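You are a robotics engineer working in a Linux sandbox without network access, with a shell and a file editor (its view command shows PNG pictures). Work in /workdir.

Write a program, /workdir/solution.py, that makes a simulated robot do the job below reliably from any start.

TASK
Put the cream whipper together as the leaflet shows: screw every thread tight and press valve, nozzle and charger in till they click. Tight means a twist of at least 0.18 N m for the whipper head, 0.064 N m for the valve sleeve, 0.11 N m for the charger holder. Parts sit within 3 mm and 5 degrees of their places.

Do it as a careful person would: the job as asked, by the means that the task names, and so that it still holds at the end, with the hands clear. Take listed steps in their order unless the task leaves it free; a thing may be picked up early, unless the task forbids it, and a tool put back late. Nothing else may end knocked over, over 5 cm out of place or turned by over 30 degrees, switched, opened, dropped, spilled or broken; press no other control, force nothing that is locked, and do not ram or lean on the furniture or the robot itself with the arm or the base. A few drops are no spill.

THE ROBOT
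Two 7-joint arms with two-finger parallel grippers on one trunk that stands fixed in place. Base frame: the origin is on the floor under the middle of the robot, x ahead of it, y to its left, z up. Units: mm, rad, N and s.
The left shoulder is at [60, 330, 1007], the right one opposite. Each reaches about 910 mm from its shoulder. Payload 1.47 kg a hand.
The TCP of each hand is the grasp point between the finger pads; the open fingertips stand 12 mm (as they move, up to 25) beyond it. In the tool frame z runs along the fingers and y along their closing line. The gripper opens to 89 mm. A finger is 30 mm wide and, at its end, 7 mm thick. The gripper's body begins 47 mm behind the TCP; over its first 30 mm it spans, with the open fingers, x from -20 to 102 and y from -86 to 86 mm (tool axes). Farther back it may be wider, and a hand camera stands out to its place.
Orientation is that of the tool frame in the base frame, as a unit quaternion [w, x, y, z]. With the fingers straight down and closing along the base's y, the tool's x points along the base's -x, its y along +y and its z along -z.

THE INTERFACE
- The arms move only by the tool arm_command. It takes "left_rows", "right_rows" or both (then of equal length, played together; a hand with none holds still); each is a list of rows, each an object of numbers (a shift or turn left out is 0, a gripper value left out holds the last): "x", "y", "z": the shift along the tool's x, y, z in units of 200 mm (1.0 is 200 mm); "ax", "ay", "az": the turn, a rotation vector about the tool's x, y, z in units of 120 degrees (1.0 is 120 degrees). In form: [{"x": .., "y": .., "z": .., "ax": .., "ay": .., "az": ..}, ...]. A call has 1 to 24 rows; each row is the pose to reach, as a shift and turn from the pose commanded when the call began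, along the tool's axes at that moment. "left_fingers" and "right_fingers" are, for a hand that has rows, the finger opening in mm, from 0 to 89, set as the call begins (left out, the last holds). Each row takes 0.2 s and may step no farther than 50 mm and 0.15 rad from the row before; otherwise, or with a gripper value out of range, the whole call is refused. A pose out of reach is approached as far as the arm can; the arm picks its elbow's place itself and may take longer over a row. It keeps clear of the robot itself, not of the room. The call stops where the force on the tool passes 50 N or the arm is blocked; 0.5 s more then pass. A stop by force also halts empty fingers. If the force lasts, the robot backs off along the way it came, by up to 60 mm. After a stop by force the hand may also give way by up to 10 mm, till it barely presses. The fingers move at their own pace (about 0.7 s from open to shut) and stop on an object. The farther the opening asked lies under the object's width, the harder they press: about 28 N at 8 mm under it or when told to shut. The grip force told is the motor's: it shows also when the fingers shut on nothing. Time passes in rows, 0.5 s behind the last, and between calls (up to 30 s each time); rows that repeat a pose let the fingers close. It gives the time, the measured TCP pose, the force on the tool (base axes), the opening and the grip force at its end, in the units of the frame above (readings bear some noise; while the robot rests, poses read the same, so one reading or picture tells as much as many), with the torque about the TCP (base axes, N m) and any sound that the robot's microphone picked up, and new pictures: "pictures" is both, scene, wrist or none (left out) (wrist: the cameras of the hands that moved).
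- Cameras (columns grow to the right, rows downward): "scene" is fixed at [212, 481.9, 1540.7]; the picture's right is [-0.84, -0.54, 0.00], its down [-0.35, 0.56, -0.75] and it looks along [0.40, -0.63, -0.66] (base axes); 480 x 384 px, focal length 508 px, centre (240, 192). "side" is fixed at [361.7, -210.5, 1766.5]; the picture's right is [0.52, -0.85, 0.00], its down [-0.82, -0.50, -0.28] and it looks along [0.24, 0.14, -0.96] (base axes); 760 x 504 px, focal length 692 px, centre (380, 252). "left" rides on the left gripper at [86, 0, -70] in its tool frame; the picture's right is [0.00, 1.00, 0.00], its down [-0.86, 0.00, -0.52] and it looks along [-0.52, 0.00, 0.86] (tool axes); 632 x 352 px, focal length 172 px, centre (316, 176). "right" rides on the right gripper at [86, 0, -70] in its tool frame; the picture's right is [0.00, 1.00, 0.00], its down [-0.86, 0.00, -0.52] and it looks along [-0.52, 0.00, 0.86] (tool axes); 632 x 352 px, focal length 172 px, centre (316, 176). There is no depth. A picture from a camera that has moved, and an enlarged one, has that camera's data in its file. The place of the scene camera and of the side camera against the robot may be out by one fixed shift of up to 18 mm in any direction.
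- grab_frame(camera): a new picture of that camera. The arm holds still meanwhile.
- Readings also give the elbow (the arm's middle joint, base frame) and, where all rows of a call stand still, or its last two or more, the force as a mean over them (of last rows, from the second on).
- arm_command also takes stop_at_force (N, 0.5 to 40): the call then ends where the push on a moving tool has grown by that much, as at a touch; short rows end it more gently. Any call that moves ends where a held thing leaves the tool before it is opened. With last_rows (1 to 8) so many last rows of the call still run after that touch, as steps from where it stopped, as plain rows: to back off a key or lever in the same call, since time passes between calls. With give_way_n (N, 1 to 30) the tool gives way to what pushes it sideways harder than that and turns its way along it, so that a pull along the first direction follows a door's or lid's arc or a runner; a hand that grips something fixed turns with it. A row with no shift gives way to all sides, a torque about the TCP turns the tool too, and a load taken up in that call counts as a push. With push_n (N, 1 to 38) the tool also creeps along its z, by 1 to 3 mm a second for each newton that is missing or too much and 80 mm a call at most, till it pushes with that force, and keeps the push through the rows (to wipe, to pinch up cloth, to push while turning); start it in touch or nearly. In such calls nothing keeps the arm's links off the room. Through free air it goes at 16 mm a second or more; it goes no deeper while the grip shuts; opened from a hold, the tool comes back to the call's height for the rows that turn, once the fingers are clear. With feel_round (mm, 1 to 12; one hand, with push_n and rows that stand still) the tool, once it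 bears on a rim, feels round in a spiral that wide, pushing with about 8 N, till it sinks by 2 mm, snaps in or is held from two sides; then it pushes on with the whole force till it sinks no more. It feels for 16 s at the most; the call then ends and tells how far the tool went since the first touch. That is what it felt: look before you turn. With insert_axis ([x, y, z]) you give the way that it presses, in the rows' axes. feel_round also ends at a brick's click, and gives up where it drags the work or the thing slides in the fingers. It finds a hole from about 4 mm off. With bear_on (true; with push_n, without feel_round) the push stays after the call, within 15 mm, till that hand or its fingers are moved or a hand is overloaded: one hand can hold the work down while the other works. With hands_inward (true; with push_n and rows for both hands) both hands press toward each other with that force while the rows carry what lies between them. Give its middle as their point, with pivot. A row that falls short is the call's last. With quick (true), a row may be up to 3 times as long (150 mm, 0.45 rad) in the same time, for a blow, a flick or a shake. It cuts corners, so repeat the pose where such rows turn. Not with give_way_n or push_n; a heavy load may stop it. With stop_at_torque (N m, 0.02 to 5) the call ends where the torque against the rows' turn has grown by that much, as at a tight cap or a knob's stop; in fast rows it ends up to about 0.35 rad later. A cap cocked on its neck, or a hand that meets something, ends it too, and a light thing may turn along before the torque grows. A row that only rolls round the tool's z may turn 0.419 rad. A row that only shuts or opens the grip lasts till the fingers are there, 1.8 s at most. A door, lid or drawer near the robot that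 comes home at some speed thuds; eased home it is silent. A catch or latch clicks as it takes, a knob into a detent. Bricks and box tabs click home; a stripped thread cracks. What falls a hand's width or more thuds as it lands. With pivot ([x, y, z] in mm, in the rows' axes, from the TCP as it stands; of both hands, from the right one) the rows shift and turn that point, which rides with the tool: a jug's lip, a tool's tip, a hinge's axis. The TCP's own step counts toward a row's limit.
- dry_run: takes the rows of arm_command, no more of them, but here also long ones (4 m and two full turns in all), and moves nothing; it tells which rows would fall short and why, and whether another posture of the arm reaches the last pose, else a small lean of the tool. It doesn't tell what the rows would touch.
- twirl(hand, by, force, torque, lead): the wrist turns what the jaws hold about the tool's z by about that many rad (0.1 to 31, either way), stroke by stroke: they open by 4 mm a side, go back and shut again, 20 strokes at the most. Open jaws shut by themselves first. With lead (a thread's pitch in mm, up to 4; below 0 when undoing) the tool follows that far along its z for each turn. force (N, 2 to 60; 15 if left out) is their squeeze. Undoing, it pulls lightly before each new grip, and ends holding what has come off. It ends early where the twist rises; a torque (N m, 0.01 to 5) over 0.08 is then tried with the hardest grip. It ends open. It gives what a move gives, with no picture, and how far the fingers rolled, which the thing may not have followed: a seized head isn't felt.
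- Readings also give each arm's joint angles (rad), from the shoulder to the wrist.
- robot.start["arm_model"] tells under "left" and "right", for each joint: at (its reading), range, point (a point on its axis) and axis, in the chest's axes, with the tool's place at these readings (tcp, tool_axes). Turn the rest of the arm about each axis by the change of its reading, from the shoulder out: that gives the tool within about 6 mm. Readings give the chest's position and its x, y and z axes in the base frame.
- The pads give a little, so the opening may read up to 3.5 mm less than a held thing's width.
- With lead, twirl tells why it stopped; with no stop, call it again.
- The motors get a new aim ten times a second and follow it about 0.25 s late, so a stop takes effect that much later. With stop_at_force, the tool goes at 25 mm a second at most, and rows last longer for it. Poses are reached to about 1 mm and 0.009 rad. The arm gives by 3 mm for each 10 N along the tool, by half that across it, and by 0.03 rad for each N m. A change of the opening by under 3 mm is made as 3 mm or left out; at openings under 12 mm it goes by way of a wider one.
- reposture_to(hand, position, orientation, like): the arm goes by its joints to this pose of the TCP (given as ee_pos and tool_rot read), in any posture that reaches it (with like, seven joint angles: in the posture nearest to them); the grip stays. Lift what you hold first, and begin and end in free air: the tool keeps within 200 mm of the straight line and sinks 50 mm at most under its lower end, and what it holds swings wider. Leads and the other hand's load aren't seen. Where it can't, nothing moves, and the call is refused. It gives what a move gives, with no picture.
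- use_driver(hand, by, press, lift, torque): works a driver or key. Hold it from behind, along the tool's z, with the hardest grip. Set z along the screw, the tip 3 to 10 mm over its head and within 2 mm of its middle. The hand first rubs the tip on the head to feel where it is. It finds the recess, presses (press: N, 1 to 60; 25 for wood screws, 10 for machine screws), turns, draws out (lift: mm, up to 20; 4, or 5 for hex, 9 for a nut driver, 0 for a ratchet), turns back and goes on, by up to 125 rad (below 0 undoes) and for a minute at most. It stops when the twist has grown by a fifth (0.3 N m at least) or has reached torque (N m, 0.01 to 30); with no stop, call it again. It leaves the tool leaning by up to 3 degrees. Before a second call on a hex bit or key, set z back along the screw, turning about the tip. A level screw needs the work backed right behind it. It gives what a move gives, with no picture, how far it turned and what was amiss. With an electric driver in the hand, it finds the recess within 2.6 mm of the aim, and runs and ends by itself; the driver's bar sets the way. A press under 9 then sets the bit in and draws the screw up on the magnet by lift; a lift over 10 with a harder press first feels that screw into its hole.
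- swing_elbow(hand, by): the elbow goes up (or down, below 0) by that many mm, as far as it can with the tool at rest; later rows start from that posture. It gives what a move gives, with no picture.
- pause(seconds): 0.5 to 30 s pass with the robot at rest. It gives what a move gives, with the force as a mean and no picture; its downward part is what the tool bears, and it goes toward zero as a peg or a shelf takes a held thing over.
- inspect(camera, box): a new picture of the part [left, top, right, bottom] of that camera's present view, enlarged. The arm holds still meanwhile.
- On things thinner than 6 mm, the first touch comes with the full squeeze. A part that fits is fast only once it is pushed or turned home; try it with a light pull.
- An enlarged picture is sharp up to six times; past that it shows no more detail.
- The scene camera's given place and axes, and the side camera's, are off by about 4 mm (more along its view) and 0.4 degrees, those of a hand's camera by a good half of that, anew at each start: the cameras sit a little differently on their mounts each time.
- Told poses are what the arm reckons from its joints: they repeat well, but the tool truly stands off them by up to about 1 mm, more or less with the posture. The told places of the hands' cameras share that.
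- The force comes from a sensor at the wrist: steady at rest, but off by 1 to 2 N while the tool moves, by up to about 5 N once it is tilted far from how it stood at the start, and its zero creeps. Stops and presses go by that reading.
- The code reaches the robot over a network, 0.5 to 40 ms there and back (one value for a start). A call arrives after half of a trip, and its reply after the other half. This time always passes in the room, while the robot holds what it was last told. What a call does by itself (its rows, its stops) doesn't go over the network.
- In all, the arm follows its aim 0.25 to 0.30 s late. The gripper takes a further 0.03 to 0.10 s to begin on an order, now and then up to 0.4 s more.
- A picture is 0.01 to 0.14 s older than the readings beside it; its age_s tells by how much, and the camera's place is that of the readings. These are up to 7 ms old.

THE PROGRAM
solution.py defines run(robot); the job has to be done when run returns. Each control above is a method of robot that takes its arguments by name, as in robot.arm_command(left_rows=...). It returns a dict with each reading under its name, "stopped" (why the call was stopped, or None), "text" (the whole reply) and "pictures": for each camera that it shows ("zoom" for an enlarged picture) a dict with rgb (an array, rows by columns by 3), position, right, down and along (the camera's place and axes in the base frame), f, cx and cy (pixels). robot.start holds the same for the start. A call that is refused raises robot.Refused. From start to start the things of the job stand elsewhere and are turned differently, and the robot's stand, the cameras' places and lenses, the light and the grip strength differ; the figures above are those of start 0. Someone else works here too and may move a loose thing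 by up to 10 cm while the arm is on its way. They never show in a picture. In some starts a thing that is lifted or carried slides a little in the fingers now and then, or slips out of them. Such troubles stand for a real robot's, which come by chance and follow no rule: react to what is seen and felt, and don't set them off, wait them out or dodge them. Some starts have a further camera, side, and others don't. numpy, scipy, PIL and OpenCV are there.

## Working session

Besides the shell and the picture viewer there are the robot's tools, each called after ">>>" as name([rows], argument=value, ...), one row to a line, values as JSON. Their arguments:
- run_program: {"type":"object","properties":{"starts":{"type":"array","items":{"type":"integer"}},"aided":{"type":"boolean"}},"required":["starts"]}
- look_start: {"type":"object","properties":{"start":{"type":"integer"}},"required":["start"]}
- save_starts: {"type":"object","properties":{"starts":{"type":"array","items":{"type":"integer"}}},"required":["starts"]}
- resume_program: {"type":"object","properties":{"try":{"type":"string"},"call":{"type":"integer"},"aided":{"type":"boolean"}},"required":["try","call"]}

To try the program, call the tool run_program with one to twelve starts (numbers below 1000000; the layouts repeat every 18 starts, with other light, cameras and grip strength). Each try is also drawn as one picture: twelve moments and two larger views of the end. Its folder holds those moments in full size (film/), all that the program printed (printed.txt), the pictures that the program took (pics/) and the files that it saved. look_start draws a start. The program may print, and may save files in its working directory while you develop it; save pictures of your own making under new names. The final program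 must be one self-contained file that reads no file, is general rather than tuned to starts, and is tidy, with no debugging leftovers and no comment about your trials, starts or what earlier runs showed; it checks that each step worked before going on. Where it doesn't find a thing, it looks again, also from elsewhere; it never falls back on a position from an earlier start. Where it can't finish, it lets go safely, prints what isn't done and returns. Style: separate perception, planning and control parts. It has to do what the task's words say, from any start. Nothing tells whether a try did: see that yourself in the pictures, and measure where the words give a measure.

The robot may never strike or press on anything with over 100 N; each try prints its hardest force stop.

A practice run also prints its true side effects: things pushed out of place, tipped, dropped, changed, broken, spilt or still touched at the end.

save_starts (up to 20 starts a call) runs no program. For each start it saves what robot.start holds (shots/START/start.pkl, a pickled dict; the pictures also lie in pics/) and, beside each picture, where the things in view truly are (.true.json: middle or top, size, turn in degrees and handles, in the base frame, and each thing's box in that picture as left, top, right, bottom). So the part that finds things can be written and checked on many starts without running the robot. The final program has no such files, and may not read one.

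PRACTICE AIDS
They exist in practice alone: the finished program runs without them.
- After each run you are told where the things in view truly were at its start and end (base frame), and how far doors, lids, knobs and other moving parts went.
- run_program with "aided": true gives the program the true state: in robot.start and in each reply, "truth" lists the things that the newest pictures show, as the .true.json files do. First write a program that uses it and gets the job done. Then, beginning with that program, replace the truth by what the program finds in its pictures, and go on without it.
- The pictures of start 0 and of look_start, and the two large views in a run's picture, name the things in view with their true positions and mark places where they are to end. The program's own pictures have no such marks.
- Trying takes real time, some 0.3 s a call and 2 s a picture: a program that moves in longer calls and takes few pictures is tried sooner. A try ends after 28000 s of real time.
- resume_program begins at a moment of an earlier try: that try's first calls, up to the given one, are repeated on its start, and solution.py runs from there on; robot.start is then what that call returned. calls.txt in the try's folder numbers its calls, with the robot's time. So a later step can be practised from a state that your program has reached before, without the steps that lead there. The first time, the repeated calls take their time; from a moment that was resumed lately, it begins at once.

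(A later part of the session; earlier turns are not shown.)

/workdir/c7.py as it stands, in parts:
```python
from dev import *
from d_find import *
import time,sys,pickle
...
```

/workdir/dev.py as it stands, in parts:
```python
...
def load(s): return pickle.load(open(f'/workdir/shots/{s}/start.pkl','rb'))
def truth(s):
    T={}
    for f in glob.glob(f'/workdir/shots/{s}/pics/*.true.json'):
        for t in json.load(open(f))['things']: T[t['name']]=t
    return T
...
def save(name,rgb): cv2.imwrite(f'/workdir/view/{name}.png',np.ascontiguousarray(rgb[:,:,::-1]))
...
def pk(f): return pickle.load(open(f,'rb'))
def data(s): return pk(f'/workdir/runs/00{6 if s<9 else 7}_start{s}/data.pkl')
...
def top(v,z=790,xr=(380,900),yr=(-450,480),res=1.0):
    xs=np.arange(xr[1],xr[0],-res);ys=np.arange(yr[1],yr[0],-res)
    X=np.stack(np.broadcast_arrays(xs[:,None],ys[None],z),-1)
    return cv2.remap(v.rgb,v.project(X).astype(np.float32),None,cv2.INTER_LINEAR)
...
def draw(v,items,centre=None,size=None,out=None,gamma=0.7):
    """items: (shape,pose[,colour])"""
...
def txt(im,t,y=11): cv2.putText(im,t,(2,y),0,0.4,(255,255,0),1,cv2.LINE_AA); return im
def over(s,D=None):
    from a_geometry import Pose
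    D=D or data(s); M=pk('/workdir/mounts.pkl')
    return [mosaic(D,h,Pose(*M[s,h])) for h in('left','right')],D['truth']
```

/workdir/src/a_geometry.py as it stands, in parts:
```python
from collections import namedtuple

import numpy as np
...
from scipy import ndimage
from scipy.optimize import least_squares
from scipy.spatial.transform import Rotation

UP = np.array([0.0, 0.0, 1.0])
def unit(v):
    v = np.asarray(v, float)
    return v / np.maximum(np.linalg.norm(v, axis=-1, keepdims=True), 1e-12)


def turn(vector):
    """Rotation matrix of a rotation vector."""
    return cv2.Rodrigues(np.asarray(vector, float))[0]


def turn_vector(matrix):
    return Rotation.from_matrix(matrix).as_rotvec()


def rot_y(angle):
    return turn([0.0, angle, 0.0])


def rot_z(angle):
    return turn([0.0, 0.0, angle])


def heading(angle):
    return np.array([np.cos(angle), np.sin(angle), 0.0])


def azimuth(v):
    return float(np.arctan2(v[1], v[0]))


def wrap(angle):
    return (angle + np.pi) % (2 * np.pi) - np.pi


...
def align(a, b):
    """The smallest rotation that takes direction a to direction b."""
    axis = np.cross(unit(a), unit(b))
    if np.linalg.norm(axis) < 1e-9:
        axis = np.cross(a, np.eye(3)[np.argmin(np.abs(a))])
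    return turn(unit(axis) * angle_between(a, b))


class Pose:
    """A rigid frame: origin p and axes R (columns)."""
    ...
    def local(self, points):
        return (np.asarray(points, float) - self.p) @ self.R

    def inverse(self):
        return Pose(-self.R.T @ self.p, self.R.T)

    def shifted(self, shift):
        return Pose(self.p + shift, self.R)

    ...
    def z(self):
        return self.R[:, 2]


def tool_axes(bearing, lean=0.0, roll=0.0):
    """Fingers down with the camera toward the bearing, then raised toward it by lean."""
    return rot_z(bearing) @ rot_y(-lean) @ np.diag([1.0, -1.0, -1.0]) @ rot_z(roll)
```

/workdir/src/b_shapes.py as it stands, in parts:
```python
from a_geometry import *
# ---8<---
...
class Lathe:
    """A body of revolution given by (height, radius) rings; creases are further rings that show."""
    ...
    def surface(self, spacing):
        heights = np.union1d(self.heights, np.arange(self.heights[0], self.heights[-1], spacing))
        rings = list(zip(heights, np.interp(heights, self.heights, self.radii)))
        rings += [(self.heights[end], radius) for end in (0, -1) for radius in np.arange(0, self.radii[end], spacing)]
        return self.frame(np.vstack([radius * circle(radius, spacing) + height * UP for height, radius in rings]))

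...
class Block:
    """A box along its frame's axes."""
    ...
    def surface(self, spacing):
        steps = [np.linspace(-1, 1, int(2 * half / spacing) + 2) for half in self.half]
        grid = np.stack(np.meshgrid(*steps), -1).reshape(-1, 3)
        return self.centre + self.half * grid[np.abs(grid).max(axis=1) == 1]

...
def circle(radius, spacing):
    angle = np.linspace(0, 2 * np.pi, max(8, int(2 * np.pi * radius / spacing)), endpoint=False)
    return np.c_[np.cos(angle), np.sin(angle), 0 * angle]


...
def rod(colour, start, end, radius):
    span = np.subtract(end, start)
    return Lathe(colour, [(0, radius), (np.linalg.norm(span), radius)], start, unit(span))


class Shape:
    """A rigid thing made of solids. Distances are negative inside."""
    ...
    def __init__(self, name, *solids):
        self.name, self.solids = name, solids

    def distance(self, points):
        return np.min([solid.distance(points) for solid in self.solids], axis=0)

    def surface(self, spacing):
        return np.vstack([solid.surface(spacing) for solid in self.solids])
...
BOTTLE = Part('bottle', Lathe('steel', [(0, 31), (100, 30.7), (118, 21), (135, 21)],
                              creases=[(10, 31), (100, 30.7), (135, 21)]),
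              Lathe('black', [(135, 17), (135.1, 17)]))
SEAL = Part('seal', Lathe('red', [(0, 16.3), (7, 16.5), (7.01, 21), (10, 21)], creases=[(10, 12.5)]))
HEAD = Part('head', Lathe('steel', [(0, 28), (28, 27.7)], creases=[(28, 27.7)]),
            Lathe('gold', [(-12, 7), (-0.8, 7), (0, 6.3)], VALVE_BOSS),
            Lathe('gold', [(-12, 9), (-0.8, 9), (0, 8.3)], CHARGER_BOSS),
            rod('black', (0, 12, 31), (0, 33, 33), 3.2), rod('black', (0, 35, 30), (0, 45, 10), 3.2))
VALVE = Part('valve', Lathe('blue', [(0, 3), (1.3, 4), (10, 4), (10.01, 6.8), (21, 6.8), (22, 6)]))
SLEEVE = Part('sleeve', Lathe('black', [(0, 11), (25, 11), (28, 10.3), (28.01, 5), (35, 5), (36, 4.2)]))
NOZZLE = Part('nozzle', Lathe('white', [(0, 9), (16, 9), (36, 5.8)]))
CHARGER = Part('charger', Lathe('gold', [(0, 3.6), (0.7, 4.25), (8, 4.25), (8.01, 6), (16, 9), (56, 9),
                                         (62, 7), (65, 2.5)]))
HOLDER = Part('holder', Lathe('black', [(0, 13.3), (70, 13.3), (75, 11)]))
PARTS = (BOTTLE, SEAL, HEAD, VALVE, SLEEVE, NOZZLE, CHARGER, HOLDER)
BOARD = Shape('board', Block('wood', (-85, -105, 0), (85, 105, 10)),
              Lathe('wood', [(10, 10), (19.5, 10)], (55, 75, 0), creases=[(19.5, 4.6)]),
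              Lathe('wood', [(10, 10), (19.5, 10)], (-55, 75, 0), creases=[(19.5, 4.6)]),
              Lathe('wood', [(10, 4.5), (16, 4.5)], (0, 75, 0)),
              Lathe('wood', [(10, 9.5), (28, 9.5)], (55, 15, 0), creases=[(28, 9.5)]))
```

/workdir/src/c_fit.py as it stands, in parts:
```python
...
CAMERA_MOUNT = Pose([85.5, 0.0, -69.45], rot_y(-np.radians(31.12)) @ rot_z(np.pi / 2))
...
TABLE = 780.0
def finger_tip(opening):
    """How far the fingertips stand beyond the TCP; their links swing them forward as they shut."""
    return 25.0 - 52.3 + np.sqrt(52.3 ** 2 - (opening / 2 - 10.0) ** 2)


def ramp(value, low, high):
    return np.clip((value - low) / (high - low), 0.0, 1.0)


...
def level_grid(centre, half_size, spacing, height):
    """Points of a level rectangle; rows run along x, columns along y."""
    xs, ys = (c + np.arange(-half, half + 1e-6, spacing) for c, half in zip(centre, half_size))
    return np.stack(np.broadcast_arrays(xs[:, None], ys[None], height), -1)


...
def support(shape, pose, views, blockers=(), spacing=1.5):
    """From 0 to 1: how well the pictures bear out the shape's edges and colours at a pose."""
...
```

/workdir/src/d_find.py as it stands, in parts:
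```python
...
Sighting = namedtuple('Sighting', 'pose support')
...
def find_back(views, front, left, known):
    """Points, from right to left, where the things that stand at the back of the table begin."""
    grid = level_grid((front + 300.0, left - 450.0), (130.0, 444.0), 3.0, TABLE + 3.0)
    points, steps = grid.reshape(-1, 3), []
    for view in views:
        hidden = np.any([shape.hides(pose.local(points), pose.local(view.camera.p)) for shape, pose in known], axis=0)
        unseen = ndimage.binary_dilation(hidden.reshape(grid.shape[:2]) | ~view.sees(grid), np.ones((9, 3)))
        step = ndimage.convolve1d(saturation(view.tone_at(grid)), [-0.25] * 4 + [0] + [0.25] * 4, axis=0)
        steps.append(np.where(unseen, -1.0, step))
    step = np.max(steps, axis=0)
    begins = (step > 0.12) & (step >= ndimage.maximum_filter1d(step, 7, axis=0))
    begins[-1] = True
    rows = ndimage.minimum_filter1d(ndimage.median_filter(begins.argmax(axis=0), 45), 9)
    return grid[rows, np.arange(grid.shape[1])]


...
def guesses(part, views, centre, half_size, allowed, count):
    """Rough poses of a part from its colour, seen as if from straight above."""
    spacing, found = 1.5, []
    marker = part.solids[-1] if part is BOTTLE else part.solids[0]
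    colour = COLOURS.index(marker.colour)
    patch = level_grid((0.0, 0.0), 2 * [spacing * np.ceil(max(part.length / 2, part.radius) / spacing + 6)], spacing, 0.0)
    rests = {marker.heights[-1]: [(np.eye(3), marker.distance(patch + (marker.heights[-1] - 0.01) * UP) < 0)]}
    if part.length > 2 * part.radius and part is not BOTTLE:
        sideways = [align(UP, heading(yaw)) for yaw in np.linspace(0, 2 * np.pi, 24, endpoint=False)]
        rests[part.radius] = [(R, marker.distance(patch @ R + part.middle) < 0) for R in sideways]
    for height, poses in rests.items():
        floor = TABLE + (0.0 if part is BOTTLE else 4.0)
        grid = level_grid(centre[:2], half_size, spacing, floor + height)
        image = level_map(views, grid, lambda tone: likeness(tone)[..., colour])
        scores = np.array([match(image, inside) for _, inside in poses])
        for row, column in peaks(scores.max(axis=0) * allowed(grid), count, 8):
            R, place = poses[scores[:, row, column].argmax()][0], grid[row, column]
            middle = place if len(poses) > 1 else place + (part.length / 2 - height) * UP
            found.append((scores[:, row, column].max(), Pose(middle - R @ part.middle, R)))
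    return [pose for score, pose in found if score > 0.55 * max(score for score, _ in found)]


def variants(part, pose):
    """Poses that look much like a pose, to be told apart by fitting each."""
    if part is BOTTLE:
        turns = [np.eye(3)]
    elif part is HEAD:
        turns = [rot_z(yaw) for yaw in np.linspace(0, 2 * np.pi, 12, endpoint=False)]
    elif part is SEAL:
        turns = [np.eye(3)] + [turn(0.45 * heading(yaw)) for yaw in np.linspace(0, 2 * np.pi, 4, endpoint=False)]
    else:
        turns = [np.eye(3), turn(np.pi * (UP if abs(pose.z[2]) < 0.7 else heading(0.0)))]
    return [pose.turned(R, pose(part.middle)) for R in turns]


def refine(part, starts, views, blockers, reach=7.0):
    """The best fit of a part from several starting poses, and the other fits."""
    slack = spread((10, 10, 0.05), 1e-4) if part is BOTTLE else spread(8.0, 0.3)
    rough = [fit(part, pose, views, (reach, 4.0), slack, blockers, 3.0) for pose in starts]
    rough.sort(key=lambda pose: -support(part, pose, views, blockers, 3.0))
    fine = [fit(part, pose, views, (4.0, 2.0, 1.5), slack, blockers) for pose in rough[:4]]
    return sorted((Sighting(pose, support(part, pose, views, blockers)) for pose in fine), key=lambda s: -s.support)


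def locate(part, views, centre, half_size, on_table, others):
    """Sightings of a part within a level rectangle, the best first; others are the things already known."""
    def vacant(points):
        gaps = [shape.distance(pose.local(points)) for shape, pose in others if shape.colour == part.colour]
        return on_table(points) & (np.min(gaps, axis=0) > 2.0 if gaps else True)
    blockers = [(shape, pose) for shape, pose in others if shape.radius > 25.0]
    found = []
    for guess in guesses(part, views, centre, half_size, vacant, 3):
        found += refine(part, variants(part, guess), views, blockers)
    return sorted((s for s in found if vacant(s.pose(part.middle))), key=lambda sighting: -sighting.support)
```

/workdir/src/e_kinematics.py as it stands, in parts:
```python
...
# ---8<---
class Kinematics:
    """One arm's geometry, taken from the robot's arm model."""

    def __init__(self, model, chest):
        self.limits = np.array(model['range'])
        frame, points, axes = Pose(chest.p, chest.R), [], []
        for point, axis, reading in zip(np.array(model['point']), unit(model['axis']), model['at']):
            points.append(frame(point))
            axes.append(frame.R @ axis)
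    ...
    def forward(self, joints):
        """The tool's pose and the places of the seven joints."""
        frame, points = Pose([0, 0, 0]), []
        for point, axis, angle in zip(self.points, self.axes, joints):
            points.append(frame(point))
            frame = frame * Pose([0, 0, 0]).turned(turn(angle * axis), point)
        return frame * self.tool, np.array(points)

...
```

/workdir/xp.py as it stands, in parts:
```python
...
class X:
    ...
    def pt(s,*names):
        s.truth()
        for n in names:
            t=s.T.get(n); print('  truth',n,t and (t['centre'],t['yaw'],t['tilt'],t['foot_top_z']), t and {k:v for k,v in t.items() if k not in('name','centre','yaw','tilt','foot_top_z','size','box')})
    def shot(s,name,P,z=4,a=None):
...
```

View /workdir/view/a.png

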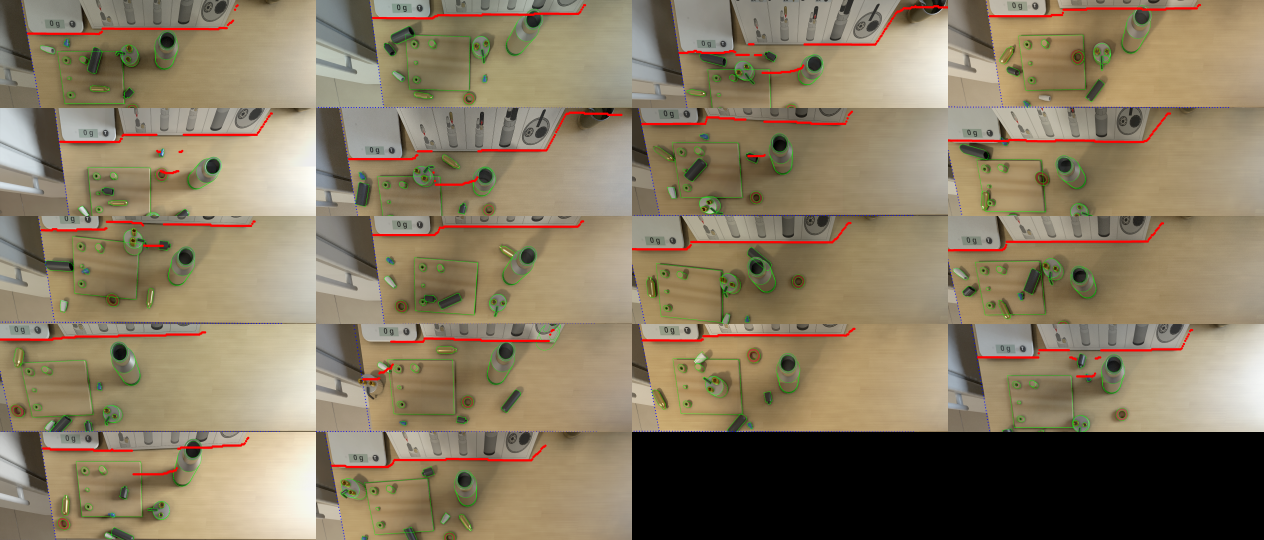

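```bash
cd /workdir; python - <<'EOF'
s=open('src/a_geometry.py').read()
s=s.replace("from collections import namedtuple\n","import functools\nimport itertools\nfrom collections import namedtuple\n").replace("from scipy.optimize import least_squares\n","from scipy.sparse.csgraph import dijkstra\n")
open('src/a_geometry.py','w').write(s)
s=open('src/b_shapes.py').read()
s=s.replace("""        self.name, self.solids = name, solids

""","""        self.name, self.solids = name, solids
        corners = self.surface(40.0)
        self.hub = (corners.min(axis=0) + corners.max(axis=0)) / 2
        self.span = np.linalg.norm(corners - self.hub, axis=1).max() + 5.0

""",1)
open('src/b_shapes.py','w').write(s)
s=open('src/d_find.py').read()
s=s.replace("begins = (step > 0.12) & (step","begins = (step > np.maximum(0.6 * step.max(axis=0), 0.16)) & (step")
s=s.replace('''    return sorted((Sighting(pose, support(part, pose, views, blockers)) for pose in fine), key=lambda s: -s.support)''','''    rated = [Sighting(pose, support(part, pose, views, blockers)) for pose in fine]
    return sorted(rated, key=lambda sighting: -sighting.support)''')
s=s.replace('''    return sorted((s for s in found if vacant(s.pose(part.middle))), key=lambda sighting: -sighting.support)''','''    found = [sighting for sighting in found if vacant(sighting.pose(part.middle))]
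    return sorted(found, key=lambda sighting: -sighting.support * (0.8 if on_end(part, sighting.pose) else 1.0))''')
s=s.replace('''def variants(part, pose):''','''def on_end(part, pose):
    return part in SLENDER and abs(pose.z[2]) > 0.7


def variants(part, pose):''').replace("if part.length > 2 * part.radius and part is not BOTTLE:","if part in SLENDER:")
s=s.replace("turns = [np.eye(3), turn(np.pi * (UP if abs(pose.z[2]) < 0.7 else heading(0.0)))]","turns = [np.eye(3), turn(np.pi * (heading(0.0) if on_end(part, pose) else UP))]")
open('src/d_find.py','w').write(s)
s=open('src/b_shapes.py').read()
s=s.replace("PARTS = (BOTTLE, SEAL, HEAD, VALVE, SLEEVE, NOZZLE, CHARGER, HOLDER)\n","SLENDER = (VALVE, SLEEVE, NOZZLE, CHARGER, HOLDER)\n")
open('src/b_shapes.py','w').write(s)
s=open('src/e_kinematics.py').read()
s=s.replace("class Kinematics:","# ============================================================================ planning: arms and obstacles\n\nclass Kinematics:")
s=s.replace("from a_geometry import *","from d_find import *")
s+='''

class Gripper(Shape):
    """The hand at one opening, with the points and margins by which it is kept clear of things."""

    def __init__(self, opening):
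        half, tip = opening / 2, finger_tip(opening)
        knuckle = [np.interp(opening, (0, 20, 40, 89), ends) for ends in ((42, 51, 59, 77), (-43, -48, -53, -75))]
        pieces = [(Block('black', (-22, -54, -90), (22, 54, -47)), 14.0, 3.0),
                  (Block('black', (-38, -53, -160), (38, 53, -90)), 20.0, 4.0),
                  (Block('black', (-58, -15, -125), (-30, 15, -80)), 15.0, 3.0),
                  (Block('black', (60, -22, -104), (110, 22, -67)), 12.0, 2.0),
                  (rod('white', (0, 0, -160), (0, 0, -270), 46.0), 25.0, 6.0)]
        for side in (1, -1):
            pieces += [(Block('black', (-15, side * half, tip - 40), (15, side * (half + 7.5), tip)), 5.0, 0.0),
                       (Block('black', (-8, side * (half + 7), tip - 45), (8, side * (half + 13), tip - 9)), 7.0, 0.0),
                       (rod('black', (0, side * (half + 9), tip - 44), (0, side * knuckle[0], knuckle[1]), 9.0), 9.0, 1.0)]
        super().__init__('gripper', *(solid for solid, _, _ in pieces))
        skins = [solid.surface(spacing) for solid, spacing, _ in pieces]
        self.skin = np.vstack(skins)
        self.margins = np.concatenate([np.full(len(skin), piece[2]) for skin, piece in zip(skins, pieces)])


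@functools.lru_cache(maxsize=None)
def _gripper(opening):
    return Gripper(opening)


def gripper(opening):
    return _gripper(round(min(opening, 89.0)))


LINK_RADIUS = 52.0


def links(kinematics, joints):
    """The arm's line from the shoulder to the wrist."""
    return kinematics.forward(joints)[1][[1, 3, 5]]


def arm_body(kinematics, joints, tool, opening):
    """An arm as an obstacle."""
    line = links(kinematics, joints)
    rods = [rod('white', a - 30.0 * unit(b - a), b + 30.0 * unit(b - a), LINK_RADIUS) for a, b in zip(line, line[1:])]
    return [(gripper(opening), tool), (Shape('arm', *rods), Pose([0, 0, 0]))]


class Room:
    """The table, the things along its back and whatever stands to its left, as one obstacle."""

    hub, span = np.zeros(3), np.inf

    def __init__(self, front, left, back):
        self.front, self.left, self.back = front, left, back
        self.table = Block('wood', (front, -1500, TABLE - 60), (2000, left, TABLE))
        self.beside = Block('white', (front + 70, left + 85, 0), (2000, 2000, 2500))

    def free_depth(self, points):
        """How far points lie in front of the things at the back."""
        return np.interp(points[..., 1], self.back[:, 1], self.back[:, 0]) - points[..., 0]

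    def inset(self, points):
        """How far points lie inside the table's free top, seen from above."""
        return np.min([points[..., 0] - self.front, self.left - points[..., 1], self.free_depth(points)], axis=0)

    def distance(self, points):
        ahead, height = self.free_depth(points), points[..., 2] - TABLE - 20.0
        back = np.maximum(ahead, 0.57 * height + 0.82 * ahead)
        return np.min([self.table.distance(points), self.beside.distance(points), back], axis=0)


def clearance(points, margins, obstacles):
    """The least room between points (last axes) and obstacles, a list of (shape, pose); 30 mm at the most."""
    margins = np.broadcast_to(margins, points.shape[:-1])
    room = np.full(points.shape[:-1], 30.0)
    for shape, pose in obstacles:
        offset = points - pose(shape.hub)
        near = np.einsum('...i,...i', offset, offset) < (shape.span + margins + 30.0) ** 2
        if near.any():
            room[near] = np.minimum(room[near], shape.distance(pose.local(points[near])) - margins[near])
    return room.min(axis=-1)
'''
open('src/e_kinematics.py','w').write(s)
EOF
cat > src/f_plan.py <<'EOF'
from e_kinematics import *
# ---8<---
# ============================================================================ planning: grasps, routes and places

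Grasp = namedtuple('Grasp', 'tool opening cost')
Load = namedtuple('Load', 'part held')
GripZone = namedtuple('GripZone', 'height radius depths fitting_offsets other_offsets')
GRIP_ZONES = {
    BOTTLE: GripZone(135.0, 21.0, (16.0, 12.0), (0.0,), ()),
    SEAL: GripZone(7.0, 21.0, (3.5, 2.0), (0.0,), (-6.0, 6.0)),
    HEAD: GripZone(28.0, 28.0, (20.0, 15.0, 11.0), (0.0,), (-6.0, 6.0)),
    VALVE: GripZone(16.0, 6.8, (5.3, 4.2, 3.2), (-11.5, -13.0), (0.0, -6.0, 6.0, 12.0)),
    SLEEVE: GripZone(14.0, 11.0, (9.0, 7.0, 5.0, 3.5), (-11.5, -15.0), (0.0, -6.0, 7.0, 14.0)),
    NOZZLE: GripZone(9.0, 9.0, (7.3, 5.5, 3.8), (-9.0, -12.0), (0.0, -5.0, 6.0, 12.0)),
    CHARGER: GripZone(36.0, 9.0, (7.3, 5.5, 3.8), (0.0, 6.0, -7.0, -14.0), (14.0, 21.0, -21.0)),
    HOLDER: GripZone(37.0, 13.3, (11.0, 8.0, 5.5, 3.8), (-8.0, 0.0, 7.0, -16.0, -23.0), (16.0, 24.0))}
SIDE_GRIP = np.array([[0.0, 0.0, -1.0], [0.0, 1.0, 0.0], [1.0, 0.0, 0.0]])
APPROACH = 45.0


class Planner:
    """Plans for one arm among obstacles."""

    def __init__(self, kinematics, room, obstacles):
        self.kinematics, self.room = kinematics, room
        self.obstacles = [(room, Pose([0, 0, 0]))] + list(obstacles)

    def gap(self, tools, opening, load=None, also=()):
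        """The room around the hand and its load at each of several poses."""
        hand = gripper(opening)
        points, margins = hand.skin, hand.margins
        if load:
            skin = load.held(load.part.skin[::3])
            points, margins = np.vstack([points, skin]), np.r_[margins, np.zeros(len(skin))]
        return clearance(np.array([tool(points) for tool in tools]), margins, self.obstacles + list(also))

    def posture(self, tool, slack=6.0):
        """Joint angles that reach a pose with the arm clear of things, or None."""
        joints = self.kinematics.inverse(tool, slack)
        if joints is None:
            return None
        _, elbow, wrist = links(self.kinematics, joints)
        line = elbow + np.linspace(0, 1, 8)[:, None] * (wrist - elbow)
        return joints if clearance(line, LINK_RADIUS, self.obstacles) > 5.0 else None

    def reaches(self, tool, back=APPROACH):
        """Whether the arm reaches a pose straight from some way behind it."""
        near = self.posture(tool)
        far = None if near is None else self.posture(tool * Pose([0, 0, -back]))
        return far is not None and np.abs(near - far).max() < 0.6 and abs(near[6]) < 2.98 and near[5] > 0

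    # ------------------------------------------------------------------------ grasps

    def grasp_axes(self, part, pose, for_fitting):
        """Tool axes whose closing line crosses the part's axis, each with a cost."""
        down = -UP @ pose.R
        spins = np.arange(0.0, 2 * np.pi, np.radians(7.5)) + azimuth(-down)
        pitches = np.arange(-180.0, 180.0, 7.5)
        if for_fitting:
            pitches = np.array([0, -5, 5, -10, 10, -15, 15, -22] if part in SLENDER else [-90, -97, -83, -105, -75, -68])
        if part not in SLENDER:
            spins, pitches = spins[::2], pitches[np.abs(pitches + 90) < (25 if part is BOTTLE else 46)]
        for pitch in np.radians(pitches):
            for spin in spins:
                R = pose.R @ rot_z(spin) @ SIDE_GRIP @ rot_y(pitch)
                lean, slope = np.arccos(-R[2, 2]), np.abs(np.arcsin(R[2, 1]))
                skew = abs(wrap(2 * pitch if part in SLENDER else 2 * pitch + np.pi)) / 2
                if lean < np.radians(50 if on_end(part, pose) else 36) and slope < np.radians(23):
                    yield R, 2.0 * lean + 4.0 * slope + 2.0 * skew

    def grasps(self, part, pose, for_fitting, dearest=np.inf):
        """Grasps of a part that are free and within reach, the best first."""
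        zone = GRIP_ZONES[part]
        offsets = zone.fitting_offsets + (() if for_fitting else zone.other_offsets)
        offsets = offsets if for_fitting else sorted(offsets, key=abs)
        width, anchor, options = 2 * zone.radius, pose(zone.height * UP), []
        for R, cost in self.grasp_axes(part, pose, for_fitting):
            if self.reaches(Pose(anchor - 18.0 * R[:, 2], R)):
                cost += 0.1 * abs(wrap(azimuth(R[:, 0]) - azimuth(anchor - self.kinematics.shoulder)))
                for (i, offset), (j, depth) in itertools.product(enumerate(offsets), enumerate(zone.depths)):
                    place = anchor - R @ [offset, 0.0, finger_tip(width) - depth]
                    options += [(cost + 0.25 * i + 0.35 * j + extra, place, R, gap, spare)
                                for gap, spare, extra in ((6.5, 2.0, 0.0), (4.0, 1.5, 0.3), (2.5, 0.5, 1.0))]
        blocked = set()
        for cost, place, R, gap, spare in sorted(options, key=lambda option: option[0]):
            tool, opening = Pose(place, R), width + 2 * gap
            if cost > dearest:
                return
            if id(place) in blocked or self.gap([tool], width)[0] < 1.0:
                blocked.add(id(place))
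                continue
            path = [tool * Pose([0, 0, -back]) for back in (0.0, 15.0, APPROACH)]
            if self.gap(path, opening + 2 * spare, also=[(part, pose)]).min() > 1.0 and self.reaches(tool):
                blocked.add(id(place))
                yield Grasp(tool, opening, cost)

    def release(self, load, rest):
        """The tool's pose and opening for laying its load down in a resting pose, or None."""
        width = 2 * GRIP_ZONES[load.part].radius
        tool = rest * load.held.inverse()
        if load.part in SLENDER:
            level = unit(np.cross(rest.z, UP))
            tool = tool.turned(align(tool.R[:, 1], level * np.sign(level @ tool.R[:, 1])), rest.p)
        if tool.z[2] > -0.6 or not self.reaches(tool):
            return None
        for height in (0.7, 3.0, 6.0):
            raised = tool.shifted(height * UP)
            if min(self.gap([raised], opening)[0] for opening in (width, width + 16.0)) > 1.2:
                return Grasp(raised, width + 12.0, height)
        return None

    # ------------------------------------------------------------------------ looking

    def viewpoint(self, target, sideways, distances=(200.0, 245.0, 300.0, 370.0)):
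        """A pose from which the camera sees a point from above and to one side, or None."""
        radial = azimuth(target - self.kinematics.shoulder)
        tries = itertools.product(distances, (1.0, 0.5), (0.15, 0.5, -0.15), (0.3, 0.65), (0.0, 0.9, -0.9))
        for distance, share, short, lean, twist in tries:
            ray = unit(UP + share * sideways * heading(radial + np.pi / 2) - short * heading(radial))
            R = tool_axes(radial + twist, lean)
            tool = Pose(target + distance * ray - R @ CAMERA_MOUNT.p, R)
            seen = (tool * CAMERA_MOUNT).local(target)
            sight = target + np.arange(45.0, distance, 15.0)[:, None] * ray
            if (-0.7 < seen[1] / seen[2] < -0.05 and clearance(sight, 12.0, self.obstacles) > 0
                    and self.gap([tool], 89.0)[0] > 15.0 and self.reaches(tool, 0.0)):
                return tool
        return None

    # ------------------------------------------------------------------------ routes

    def stance(self, tool, joints):
        """A pose as place, lean and bearing; the bearing counts on from where the wrist can turn."""
        lean = turn_vector(align(-UP, tool.z))
        usual = azimuth(tool.p - self.kinematics.shoulder) - joints[6]
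        return np.r_[tool.p, lean, usual + wrap(azimuth(turn(-lean) @ tool.R[:, 0]) - usual)]

    @staticmethod
    def leg(start, end, step):
        """The poses between two stances."""
        span = end - start
        count = int(np.ceil(max(np.linalg.norm(span[:3]) / step, (np.linalg.norm(span[3:6]) + abs(span[6])) / 0.14, 1)))
        stances = start + np.arange(1, count + 1)[:, None] / count * span
        return [Pose(s[:3], turn(s[3:6]) @ tool_axes(s[6])) for s in stances]

    def waypoints(self, start, goal):
        """Stances through which a route may lead."""
        low = min(start[2], goal[2])
        across = np.arange(min(start[1], goal[1]) - 70.0, max(start[1], goal[1]) + 130.0, 75.0)
        places = [start[:2], goal[:2], *itertools.product(self.room.front + np.arange(-40.0, 290.0, 35.0), across)]
        heights = np.unique(np.round([low, low + 45.0, low + 100.0, max(start[2], goal[2]) + 25.0, 1090.0]))
        turns = np.unique(np.round([start[3:], goal[3:], np.r_[0, 0, 0, goal[6]]], 2), axis=0)
        return np.array([np.r_[place, height, axes] for place in places for height in heights for axes in turns])

    def route(self, tool, joints, goal, opening, load=None):
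        """Legs, as pairs of stances, from a pose to a goal; a load is kept low and over the table. None if no way."""
        final = self.kinematics.inverse(goal)
        if final is None:
            return None
        nodes = np.array([self.stance(tool, joints), self.stance(goal, final)])
        margin = min(10.0, *(self.gap([tool, goal], opening, load) - 0.7))

        def is_free(a, b):
            poses = self.leg(a, b, 15.0)
            if self.gap(poses, opening, load).min() < margin:
                return False
            postures = [self.posture(pose, 1.0) for pose in poses[-1::-2]]
            return all(q is not None for q in postures) and np.all(np.abs(np.diff(postures, axis=0)) < 0.9)

        if (not load or abs(goal.p[2] - tool.p[2]) < 40.0) and is_free(*nodes):
            return [nodes]
        vias = self.waypoints(*nodes)
        poses = [self.leg(via, via, 1.0)[0] for via in vias]
        free = np.concatenate([self.gap(poses[i:i + 100], opening, load) for i in range(0, len(poses), 100)]) > margin
        free &= [keep and self.posture(pose) is not None for keep, pose in zip(free, poses)]
        nodes = np.vstack([nodes, vias[free]])
        span = nodes[:, None] - nodes[None]
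        cost = np.linalg.norm(span[..., :3], axis=-1) + 70.0 * np.linalg.norm(span[..., 3:], axis=-1)
        if load:
            risk = 1 + (nodes[:, 2] - nodes[:, 2].min()) / 50.0 + 6.0 * ramp(self.room.inset(nodes), 50.0, 0.0)
            cost *= (risk[:, None] + risk[None]) / 2
        cost += 60.0
        checked = set()
        for _ in range(400):
            distances, before = dijkstra(cost, indices=1, return_predecessors=True)
            if not np.isfinite(distances[0]):
                break
            path = [0]
            while path[-1] != 1:
                path.append(before[path[-1]])
            legs = list(zip(path, path[1:]))
            bad = next(((a, b) for a, b in legs if (a, b) not in checked and not is_free(nodes[a], nodes[b])), None)
            if bad is None:
                return [nodes[[a, b]] for a, b in legs]
            checked.update(legs[:legs.index(bad)])
            cost[bad] = cost[bad[::-1]] = np.inf
        return None


Site = namedtuple('Site', 'place hold body')
HOLD_APPROACH = 75.0


def hold_pose(place, bearing):
    """The left hand round the bottle's waist, leaning down, with its camera underneath."""
    R = tool_axes(bearing, np.radians(68.0), np.pi)
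    return Pose(np.r_[place[:2], TABLE + 89.0] - 13.0 * R[:, 2], R)


def site_at(place, left):
    """The best way for the left arm's planner to steady a bottle at a place, or None."""
    radial = azimuth(place - left.kinematics.shoulder)
    for turned in np.radians([12.0, 18.0, -12.0, 24.0, -18.0]):
        hold = hold_pose(place, radial + turned)
        path = [hold * Pose([0, 0, -back]) for back in (0.0, HOLD_APPROACH, 200.0)]
        postures = [left.posture(tool, 8.0) for tool in path]
        if (all(q is not None and q[5] < 0 for q in postures) and np.ptp([q[6] for q in postures]) < 1.0
                and left.gap(path, 85.0).min() > 2.0):
            return Site(np.r_[place[:2], TABLE], hold, arm_body(left.kinematics, postures[0], hold, 62.0))
    return None


def crowding(site):
    """The room that the bottle, the hand that steadies it and the hand that works on it take up."""
    column = Shape('column', Lathe('steel', [(0, 52), (140, 52)]))
    return site.body + [(gripper(85.0), site.hold * Pose([0, 0, -HOLD_APPROACH])), (column, Pose(site.place))]


def choose_site(left, parts):
    """Where to build the whipper: well inside the table, to the right, and in the way of few parts."""
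    room, best = left.room, (np.inf, None)
    for inset, y in itertools.product(np.arange(85.0, 170.0, 15.0), np.arange(-440.0, -150.0, 15.0)):
        site = site_at(np.array([room.front + inset, y, TABLE]), left)
        if site:
            gaps = np.array([clearance(pose(part.skin), 0.0, crowding(site)) for part, pose in parts])
            cost = 2.0 * np.sum(gaps < 8.0) + np.sum(1 - np.clip(gaps, 0, 30) / 30) + abs(inset - 125.0) / 30.0 + y / 120.0
            best = min(best, (cost, site), key=lambda entry: entry[0])
    return best[1]


def resting_places(part, near, room, board, obstacles):
    """Free level places for a part, on the table or the board, the nearest first; each as a list of turned poses."""
    reach = max(part.length / 2, part.radius) + 12.0
    grid = level_grid((room.front + 150.0, room.left - 420.0), (130.0, 400.0), 20.0, TABLE).reshape(-1, 3)
    beyond_board = np.max(np.abs(board.local(grid)[:, :2]) - BOARD.solids[0].half[:2], axis=1)
    grid[beyond_board < 0, 2] += 10.0
    rings = grid[:, None] + np.vstack([share * reach * circle(reach, 8.0) + height * UP
                                       for share in (0.0, 0.5, 1.0) for height in (6.0, 30.0)])
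    good = (np.abs(beyond_board) > reach) & (room.inset(grid) > reach + 25.0) & (clearance(rings, 0.0, obstacles) > 4.0)
    risk = np.linalg.norm(grid - near, axis=1) + 150.0 * ramp(room.inset(grid), 90.0, 40.0)
    for place in grid[good][np.argsort(risk[good])]:
        yaws = np.radians([90.0, 45.0, 0.0, 135.0, -45.0, -90.0])
        if part in SLENDER:
            axes = [align(UP, heading(yaw)) for yaw in yaws]
            yield [Pose(place + part.radius * UP - R @ part.middle, R) for R in axes]
        else:
            yield [Pose(place, rot_z(yaw - np.pi / 2)) for yaw in yaws]
EOF
cat > p0.py <<'EOF'
from dev import *
from f_plan import *
import time,sys
S=load(0); chest=Pose(S['chest position'],np.array(S['chest axes']).T)
K={h:Kinematics(S['arm_model'][h],chest) for h in('left','right')}
ORDER=(BOTTLE,SEAL,HEAD)+SLENDER
def scene(s):
    sc=pk(f'view/scene{s}.pkl'); T=data(s)['truth']; P={}
    for p in ORDER:
        q=Pose(*sc['poses'][p.name]); t=T[p.name]; tilt=np.radians(t['tilt'])
        d=heading(azimuth(q.z)); R=align(q.z,UP*np.cos(tilt)+d*np.sin(tilt))@q.R
        if p is HEAD: R=align(UP,R[:,2])@rot_z(np.radians(t['yaw']))
        c=np.array(t['centre'],float); m=p.middle+([0,9,6] if p is HEAD else 0); q=Pose(c-R@m,R)
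        if t['tilt'] in(0,90):
            low=q(p.skin)[:,2].min(); q=q.shifted(UP*((780 if low<785 else 790)-low))
        P[p]=q
    ys=np.arange(-800,500,3.); v=sc['left']-ys
    back=np.c_[sc['front']+np.where(v<220,285,np.where(v<600,298,400)),ys]
    return Room(sc['front'],sc['left'],back),Pose(*sc['poses']['board']),P
if __name__=='__main__':
  for s in map(int,sys.argv[1:]):
    room,board,P=scene(s); t0=time.time()
    site=choose_site(Planner(K['left'],room,[(BOARD,board)]),[(p,q) for p,q in P.items() if p is not BOTTLE])
    line='%d site %s u%d v%d (%.0fs)'%(s,site.place[:2],site.place[0]-room.front,room.left-site.place[1],time.time()-t0)
    for i,p in enumerate(ORDER):
        t0=time.time()
        obs=[(BOARD,board)]+[(a,P[a]) for a in ORDER[i+1:]]; 
        hold=site.body+[(BOTTLE,Pose(site.place))] if i else []
        g=next(Planner(K['right'],room,obs+hold).grasps(p,P[p],True),None)
        crowd=i and clearance(P[p](p.skin),0.,crowding(site))<8
        line+=' | %s %s%s'%(p.name[:3],'%.1f'%g.cost if g else '-','C' if crowd else '')
        if not g or g.cost>2 or crowd:
            obs=[(BOARD,board)]+[(a,P[a]) for a in ORDER if a is not p]
            for h in K:
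                g=next(Planner(K[h],room,obs).grasps(p,P[p],False),None); line+=' %s%s'%(h[0].upper(),'%.1f'%g.cost if g else '-')
        if time.time()-t0>3: line+='(%.0fs)'%(time.time()-t0)
    print(line,flush=True)
EOF
python p0.py $(seq 0 17)
```

```text
0 site [ 578. -335.] u130 v613 (1s) | bot 0.0 | sea 0.0 | hea 0.3 | val - L2.0 R- | sle 2.5 L1.6 R1.5 | noz - L0.1 R4.4 | cha 0.1 | hol 2.2 L1.1 R1.7
1 site [ 629. -305.] u130 v485 (1s) | bot 0.0 | sea - L0.0 R0.0 | hea 0.1 | val - L2.1 R1.2 | sle - L1.6 R3.6 | noz 0.0 | cha - L2.2 R2.3(3s) | hol 4.2 L0.7 R3.4
2 site [ 528.5 -380. ] u130 v610 (1s) | bot 0.0 | sea 0.0 | hea 0.1 | val 0.5 | sle - L2.3 R2.2 | noz - L- R-(3s) | cha 0.3 | hol - L4.6 R-(4s)
3 site [ 629. -305.] u130 v536 (1s) | bot 0.0 | sea 0.0 | hea 0.0 | val 1.8 | sle 1.1 | noz 0.4 | cha - L0.0 R- | hol 1.2
4 site [ 545. -365.] u100 v545 (1s) | bot 0.0 | sea 0.0 | hea 0.7 | val 0.3 | sle 0.1 | noz 1.0 | cha 0.9 | hol - L0.0 R0.1
5 site [ 528.5 -380. ] u130 v658 (1s) | bot 0.0 | sea 0.0 | hea 0.0 | val - L0.3 R3.2 | sle 0.1 | noz - L- R-(4s) | cha - L2.9 R1.3 | hol 2.4 L0.8 R2.0
6 site [ 627.5 -305. ] u130 v632 (1s) | bot 0.0 | sea 0.0 | hea 0.4 | val - L- R- | sle 0.1 | noz - L0.0 R3.2 | cha - L1.0 R- | hol 2.4 L0.3 R2.4
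7 site [ 578. -335.] u130 v712 (1s) | bot 0.0 | sea 1.7 | hea 0.0 | val - L- R- | sle - L0.1 R0.1 | noz - L- R-(3s) | cha - L3.1 R- | hol - L3.3 R-
8 site [ 629. -305.] u130 v535 (1s) | bot 0.0 | sea 1.0 | hea 2.1 L2.5 R1.8 | val 1.8 | sle 0.5 | noz 1.7 | cha 0.6 | hol - L0.1 R2.9
9 site [ 582.5 -335. ] u85 v514 (1s) | bot 0.0 | sea 0.0 | hea - L1.1 R0.0 | val - L0.1 R2.7 | sle 0.2 | noz - L0.4 R0.7 | cha 0.2 | hol 0.5
10 site [ 578. -335.] u130 v713 (1s) | bot 0.0 | sea 0.0 | hea 0.1 | val 0.2 | sle - L0.1 R0.9 | noz - L- R-(3s) | cha - L0.3 R- | hol 0.3
11 site [ 579.5 -335. ] u130 v713 (1s) | bot 0.0 | sea 0.0 | hea 0.0 | val - L0.5 R0.5 | sle - L0.1 R- | noz - L0.1 R- | cha 1.6 | hol 0.5
12 site [ 629. -305.] u130 v683 (1s) | bot 0.5 | sea - L0.0 R- | hea 0.0 | val 0.3 | sle 0.1 | noz - L- R- | cha - L2.0 R- | hol 0.5
13 site [ 627.5 -305. ] u130 v536 (1s) | bot 0.0 | sea 0.0 | hea - L0.0 R1.6 | val 0.3 | sle - L0.1 R0.1 | noz - L0.4 R3.1 | cha 2.9 L5.2 R2.6 | hol -C L2.3 R0.1
14 site [ 627.5 -305. ] u130 v632 (1s) | bot 0.0 | sea 1.4 | hea 0.5 | val - L0.4 R0.5 | sle 0.3 | noz - L0.9 R- | cha - L0.0 R5.1 | hol 0.4
15 site [ 578. -335.] u130 v614 (1s) | bot 0.0 | sea 1.5 | hea 0.1 | val 2.8 L2.8 R2.7 | sle 0.9 | noz 0.1 | cha 0.2 | hol 0.2
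16 site [ 624.5 -305. ] u130 v533 (1s) | bot 0.0 | sea 0.5 | hea 1.1 | val 0.1 | sle 0.4 | noz - L- R-(4s) | cha 2.8 L0.0 R1.6 | hol 0.5
17 site [ 579.5 -335. ] u130 v664 (1s) | bot 0.0 | sea 0.0 | hea - L0.1 R3.3 | val - L1.1 R2.1 | sle - L3.5 R3.6 | noz 0.2 | cha 0.0 | hol 0.7/workdir/src/f_plan.py:66: RuntimeWarning: invalid value encountered in arcsin
  lean, slope = np.arccos(-R[2, 2]), np.abs(np.arcsin(R[2, 1]))
/workdir/src/f_plan.py:66: RuntimeWarning: invalid value encountered in arccos
  lean, slope = np.arccos(-R[2, 2]), np.abs(np.arcsin(R[2, 1]))
```

```bash
cd /workdir; cat > p1.py <<'EOF'
from p0 import *
ims=[]
for s,p in [(2,NOZZLE),(5,NOZZLE),(6,VALVE),(7,VALVE),(7,NOZZLE),(10,NOZZLE),(12,NOZZLE),(16,NOZZLE),(0,VALVE),(2,HOLDER),(2,SLEEVE),(7,CHARGER),(13,CHARGER),(17,SLEEVE),(5,CHARGER),(1,VALVE),(7,SLEEVE),(13,SLEEVE)]:
    room,board,P=scene(s); V,T=over(s); c=P[p](p.middle); v=V[0] if c[1]>0 else V[1]
    im=draw(v,[(p,P[p])],c,230,210); txt(im,'%d %s %s t%d'%(s,p.name[:3],c.round().astype(int),T[p.name]['tilt'])); txt(im,'az %d'%np.degrees(azimuth(P[p].z)),24); ims.append(im)
save('a',grid(ims,6))
EOF
python p1.py
```

```text
(no output)
```

View /workdir/view/a.png

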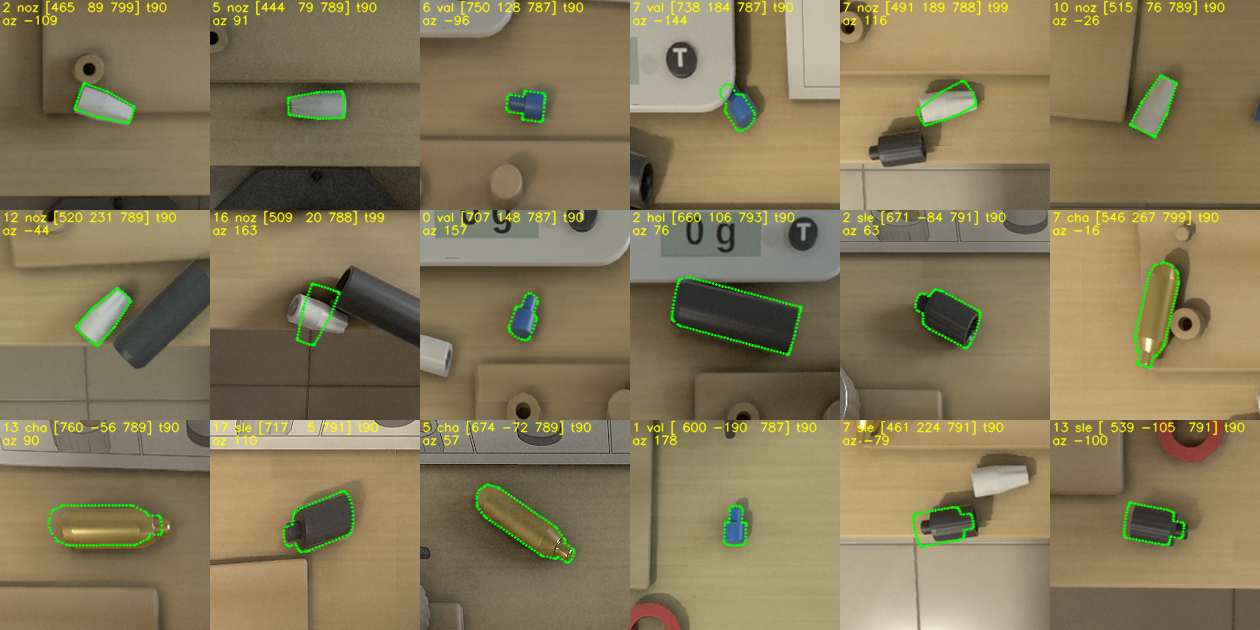

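```bash
cd /workdir; python - <<'EOF'
from dev import *
for s in (0,7,6,2):
    T=truth(s); sc=pk(f'view/scene{s}.pkl')
    for n,t in T.items():
        if 'leaflet' in n or 'scale' in n: print(s,n,'u',t['centre'][0]-sc['front'],'v',sc['left']-t['centre'][1],t['centre'][2],t['size'],t['yaw'],t.get('foot_top_z'))
ims=[]
for s in (2,5):
    V,T=over(s); sc=pk(f'view/scene{s}.pkl'); f,l=sc['front'],sc['left']
    for z in (780,798):
        im=(255*(top(V[0],z,(f+250,f+400),(l-640,l+20),0.55)/255.)**.6).astype(np.uint8)
        for k in range(0,150,25): im[int(k/.55),::5]=(0,255,0); txt(im,str(400-k),int(k/.55))
        for k in range(20,660,50): im[::5,int(k/.55)]=(0,255,0); cv2.putText(im,str(k-20),(int(k/.55),268),0,.4,(255,255,0))
        if (s,z)!=(5,798): ims.append(im)
save('a',grid(ims,1))
EOF
```

```text
Traceback (most recent call last):
  File "<stdin>", line 5, in <module>
KeyError: 'size'
```

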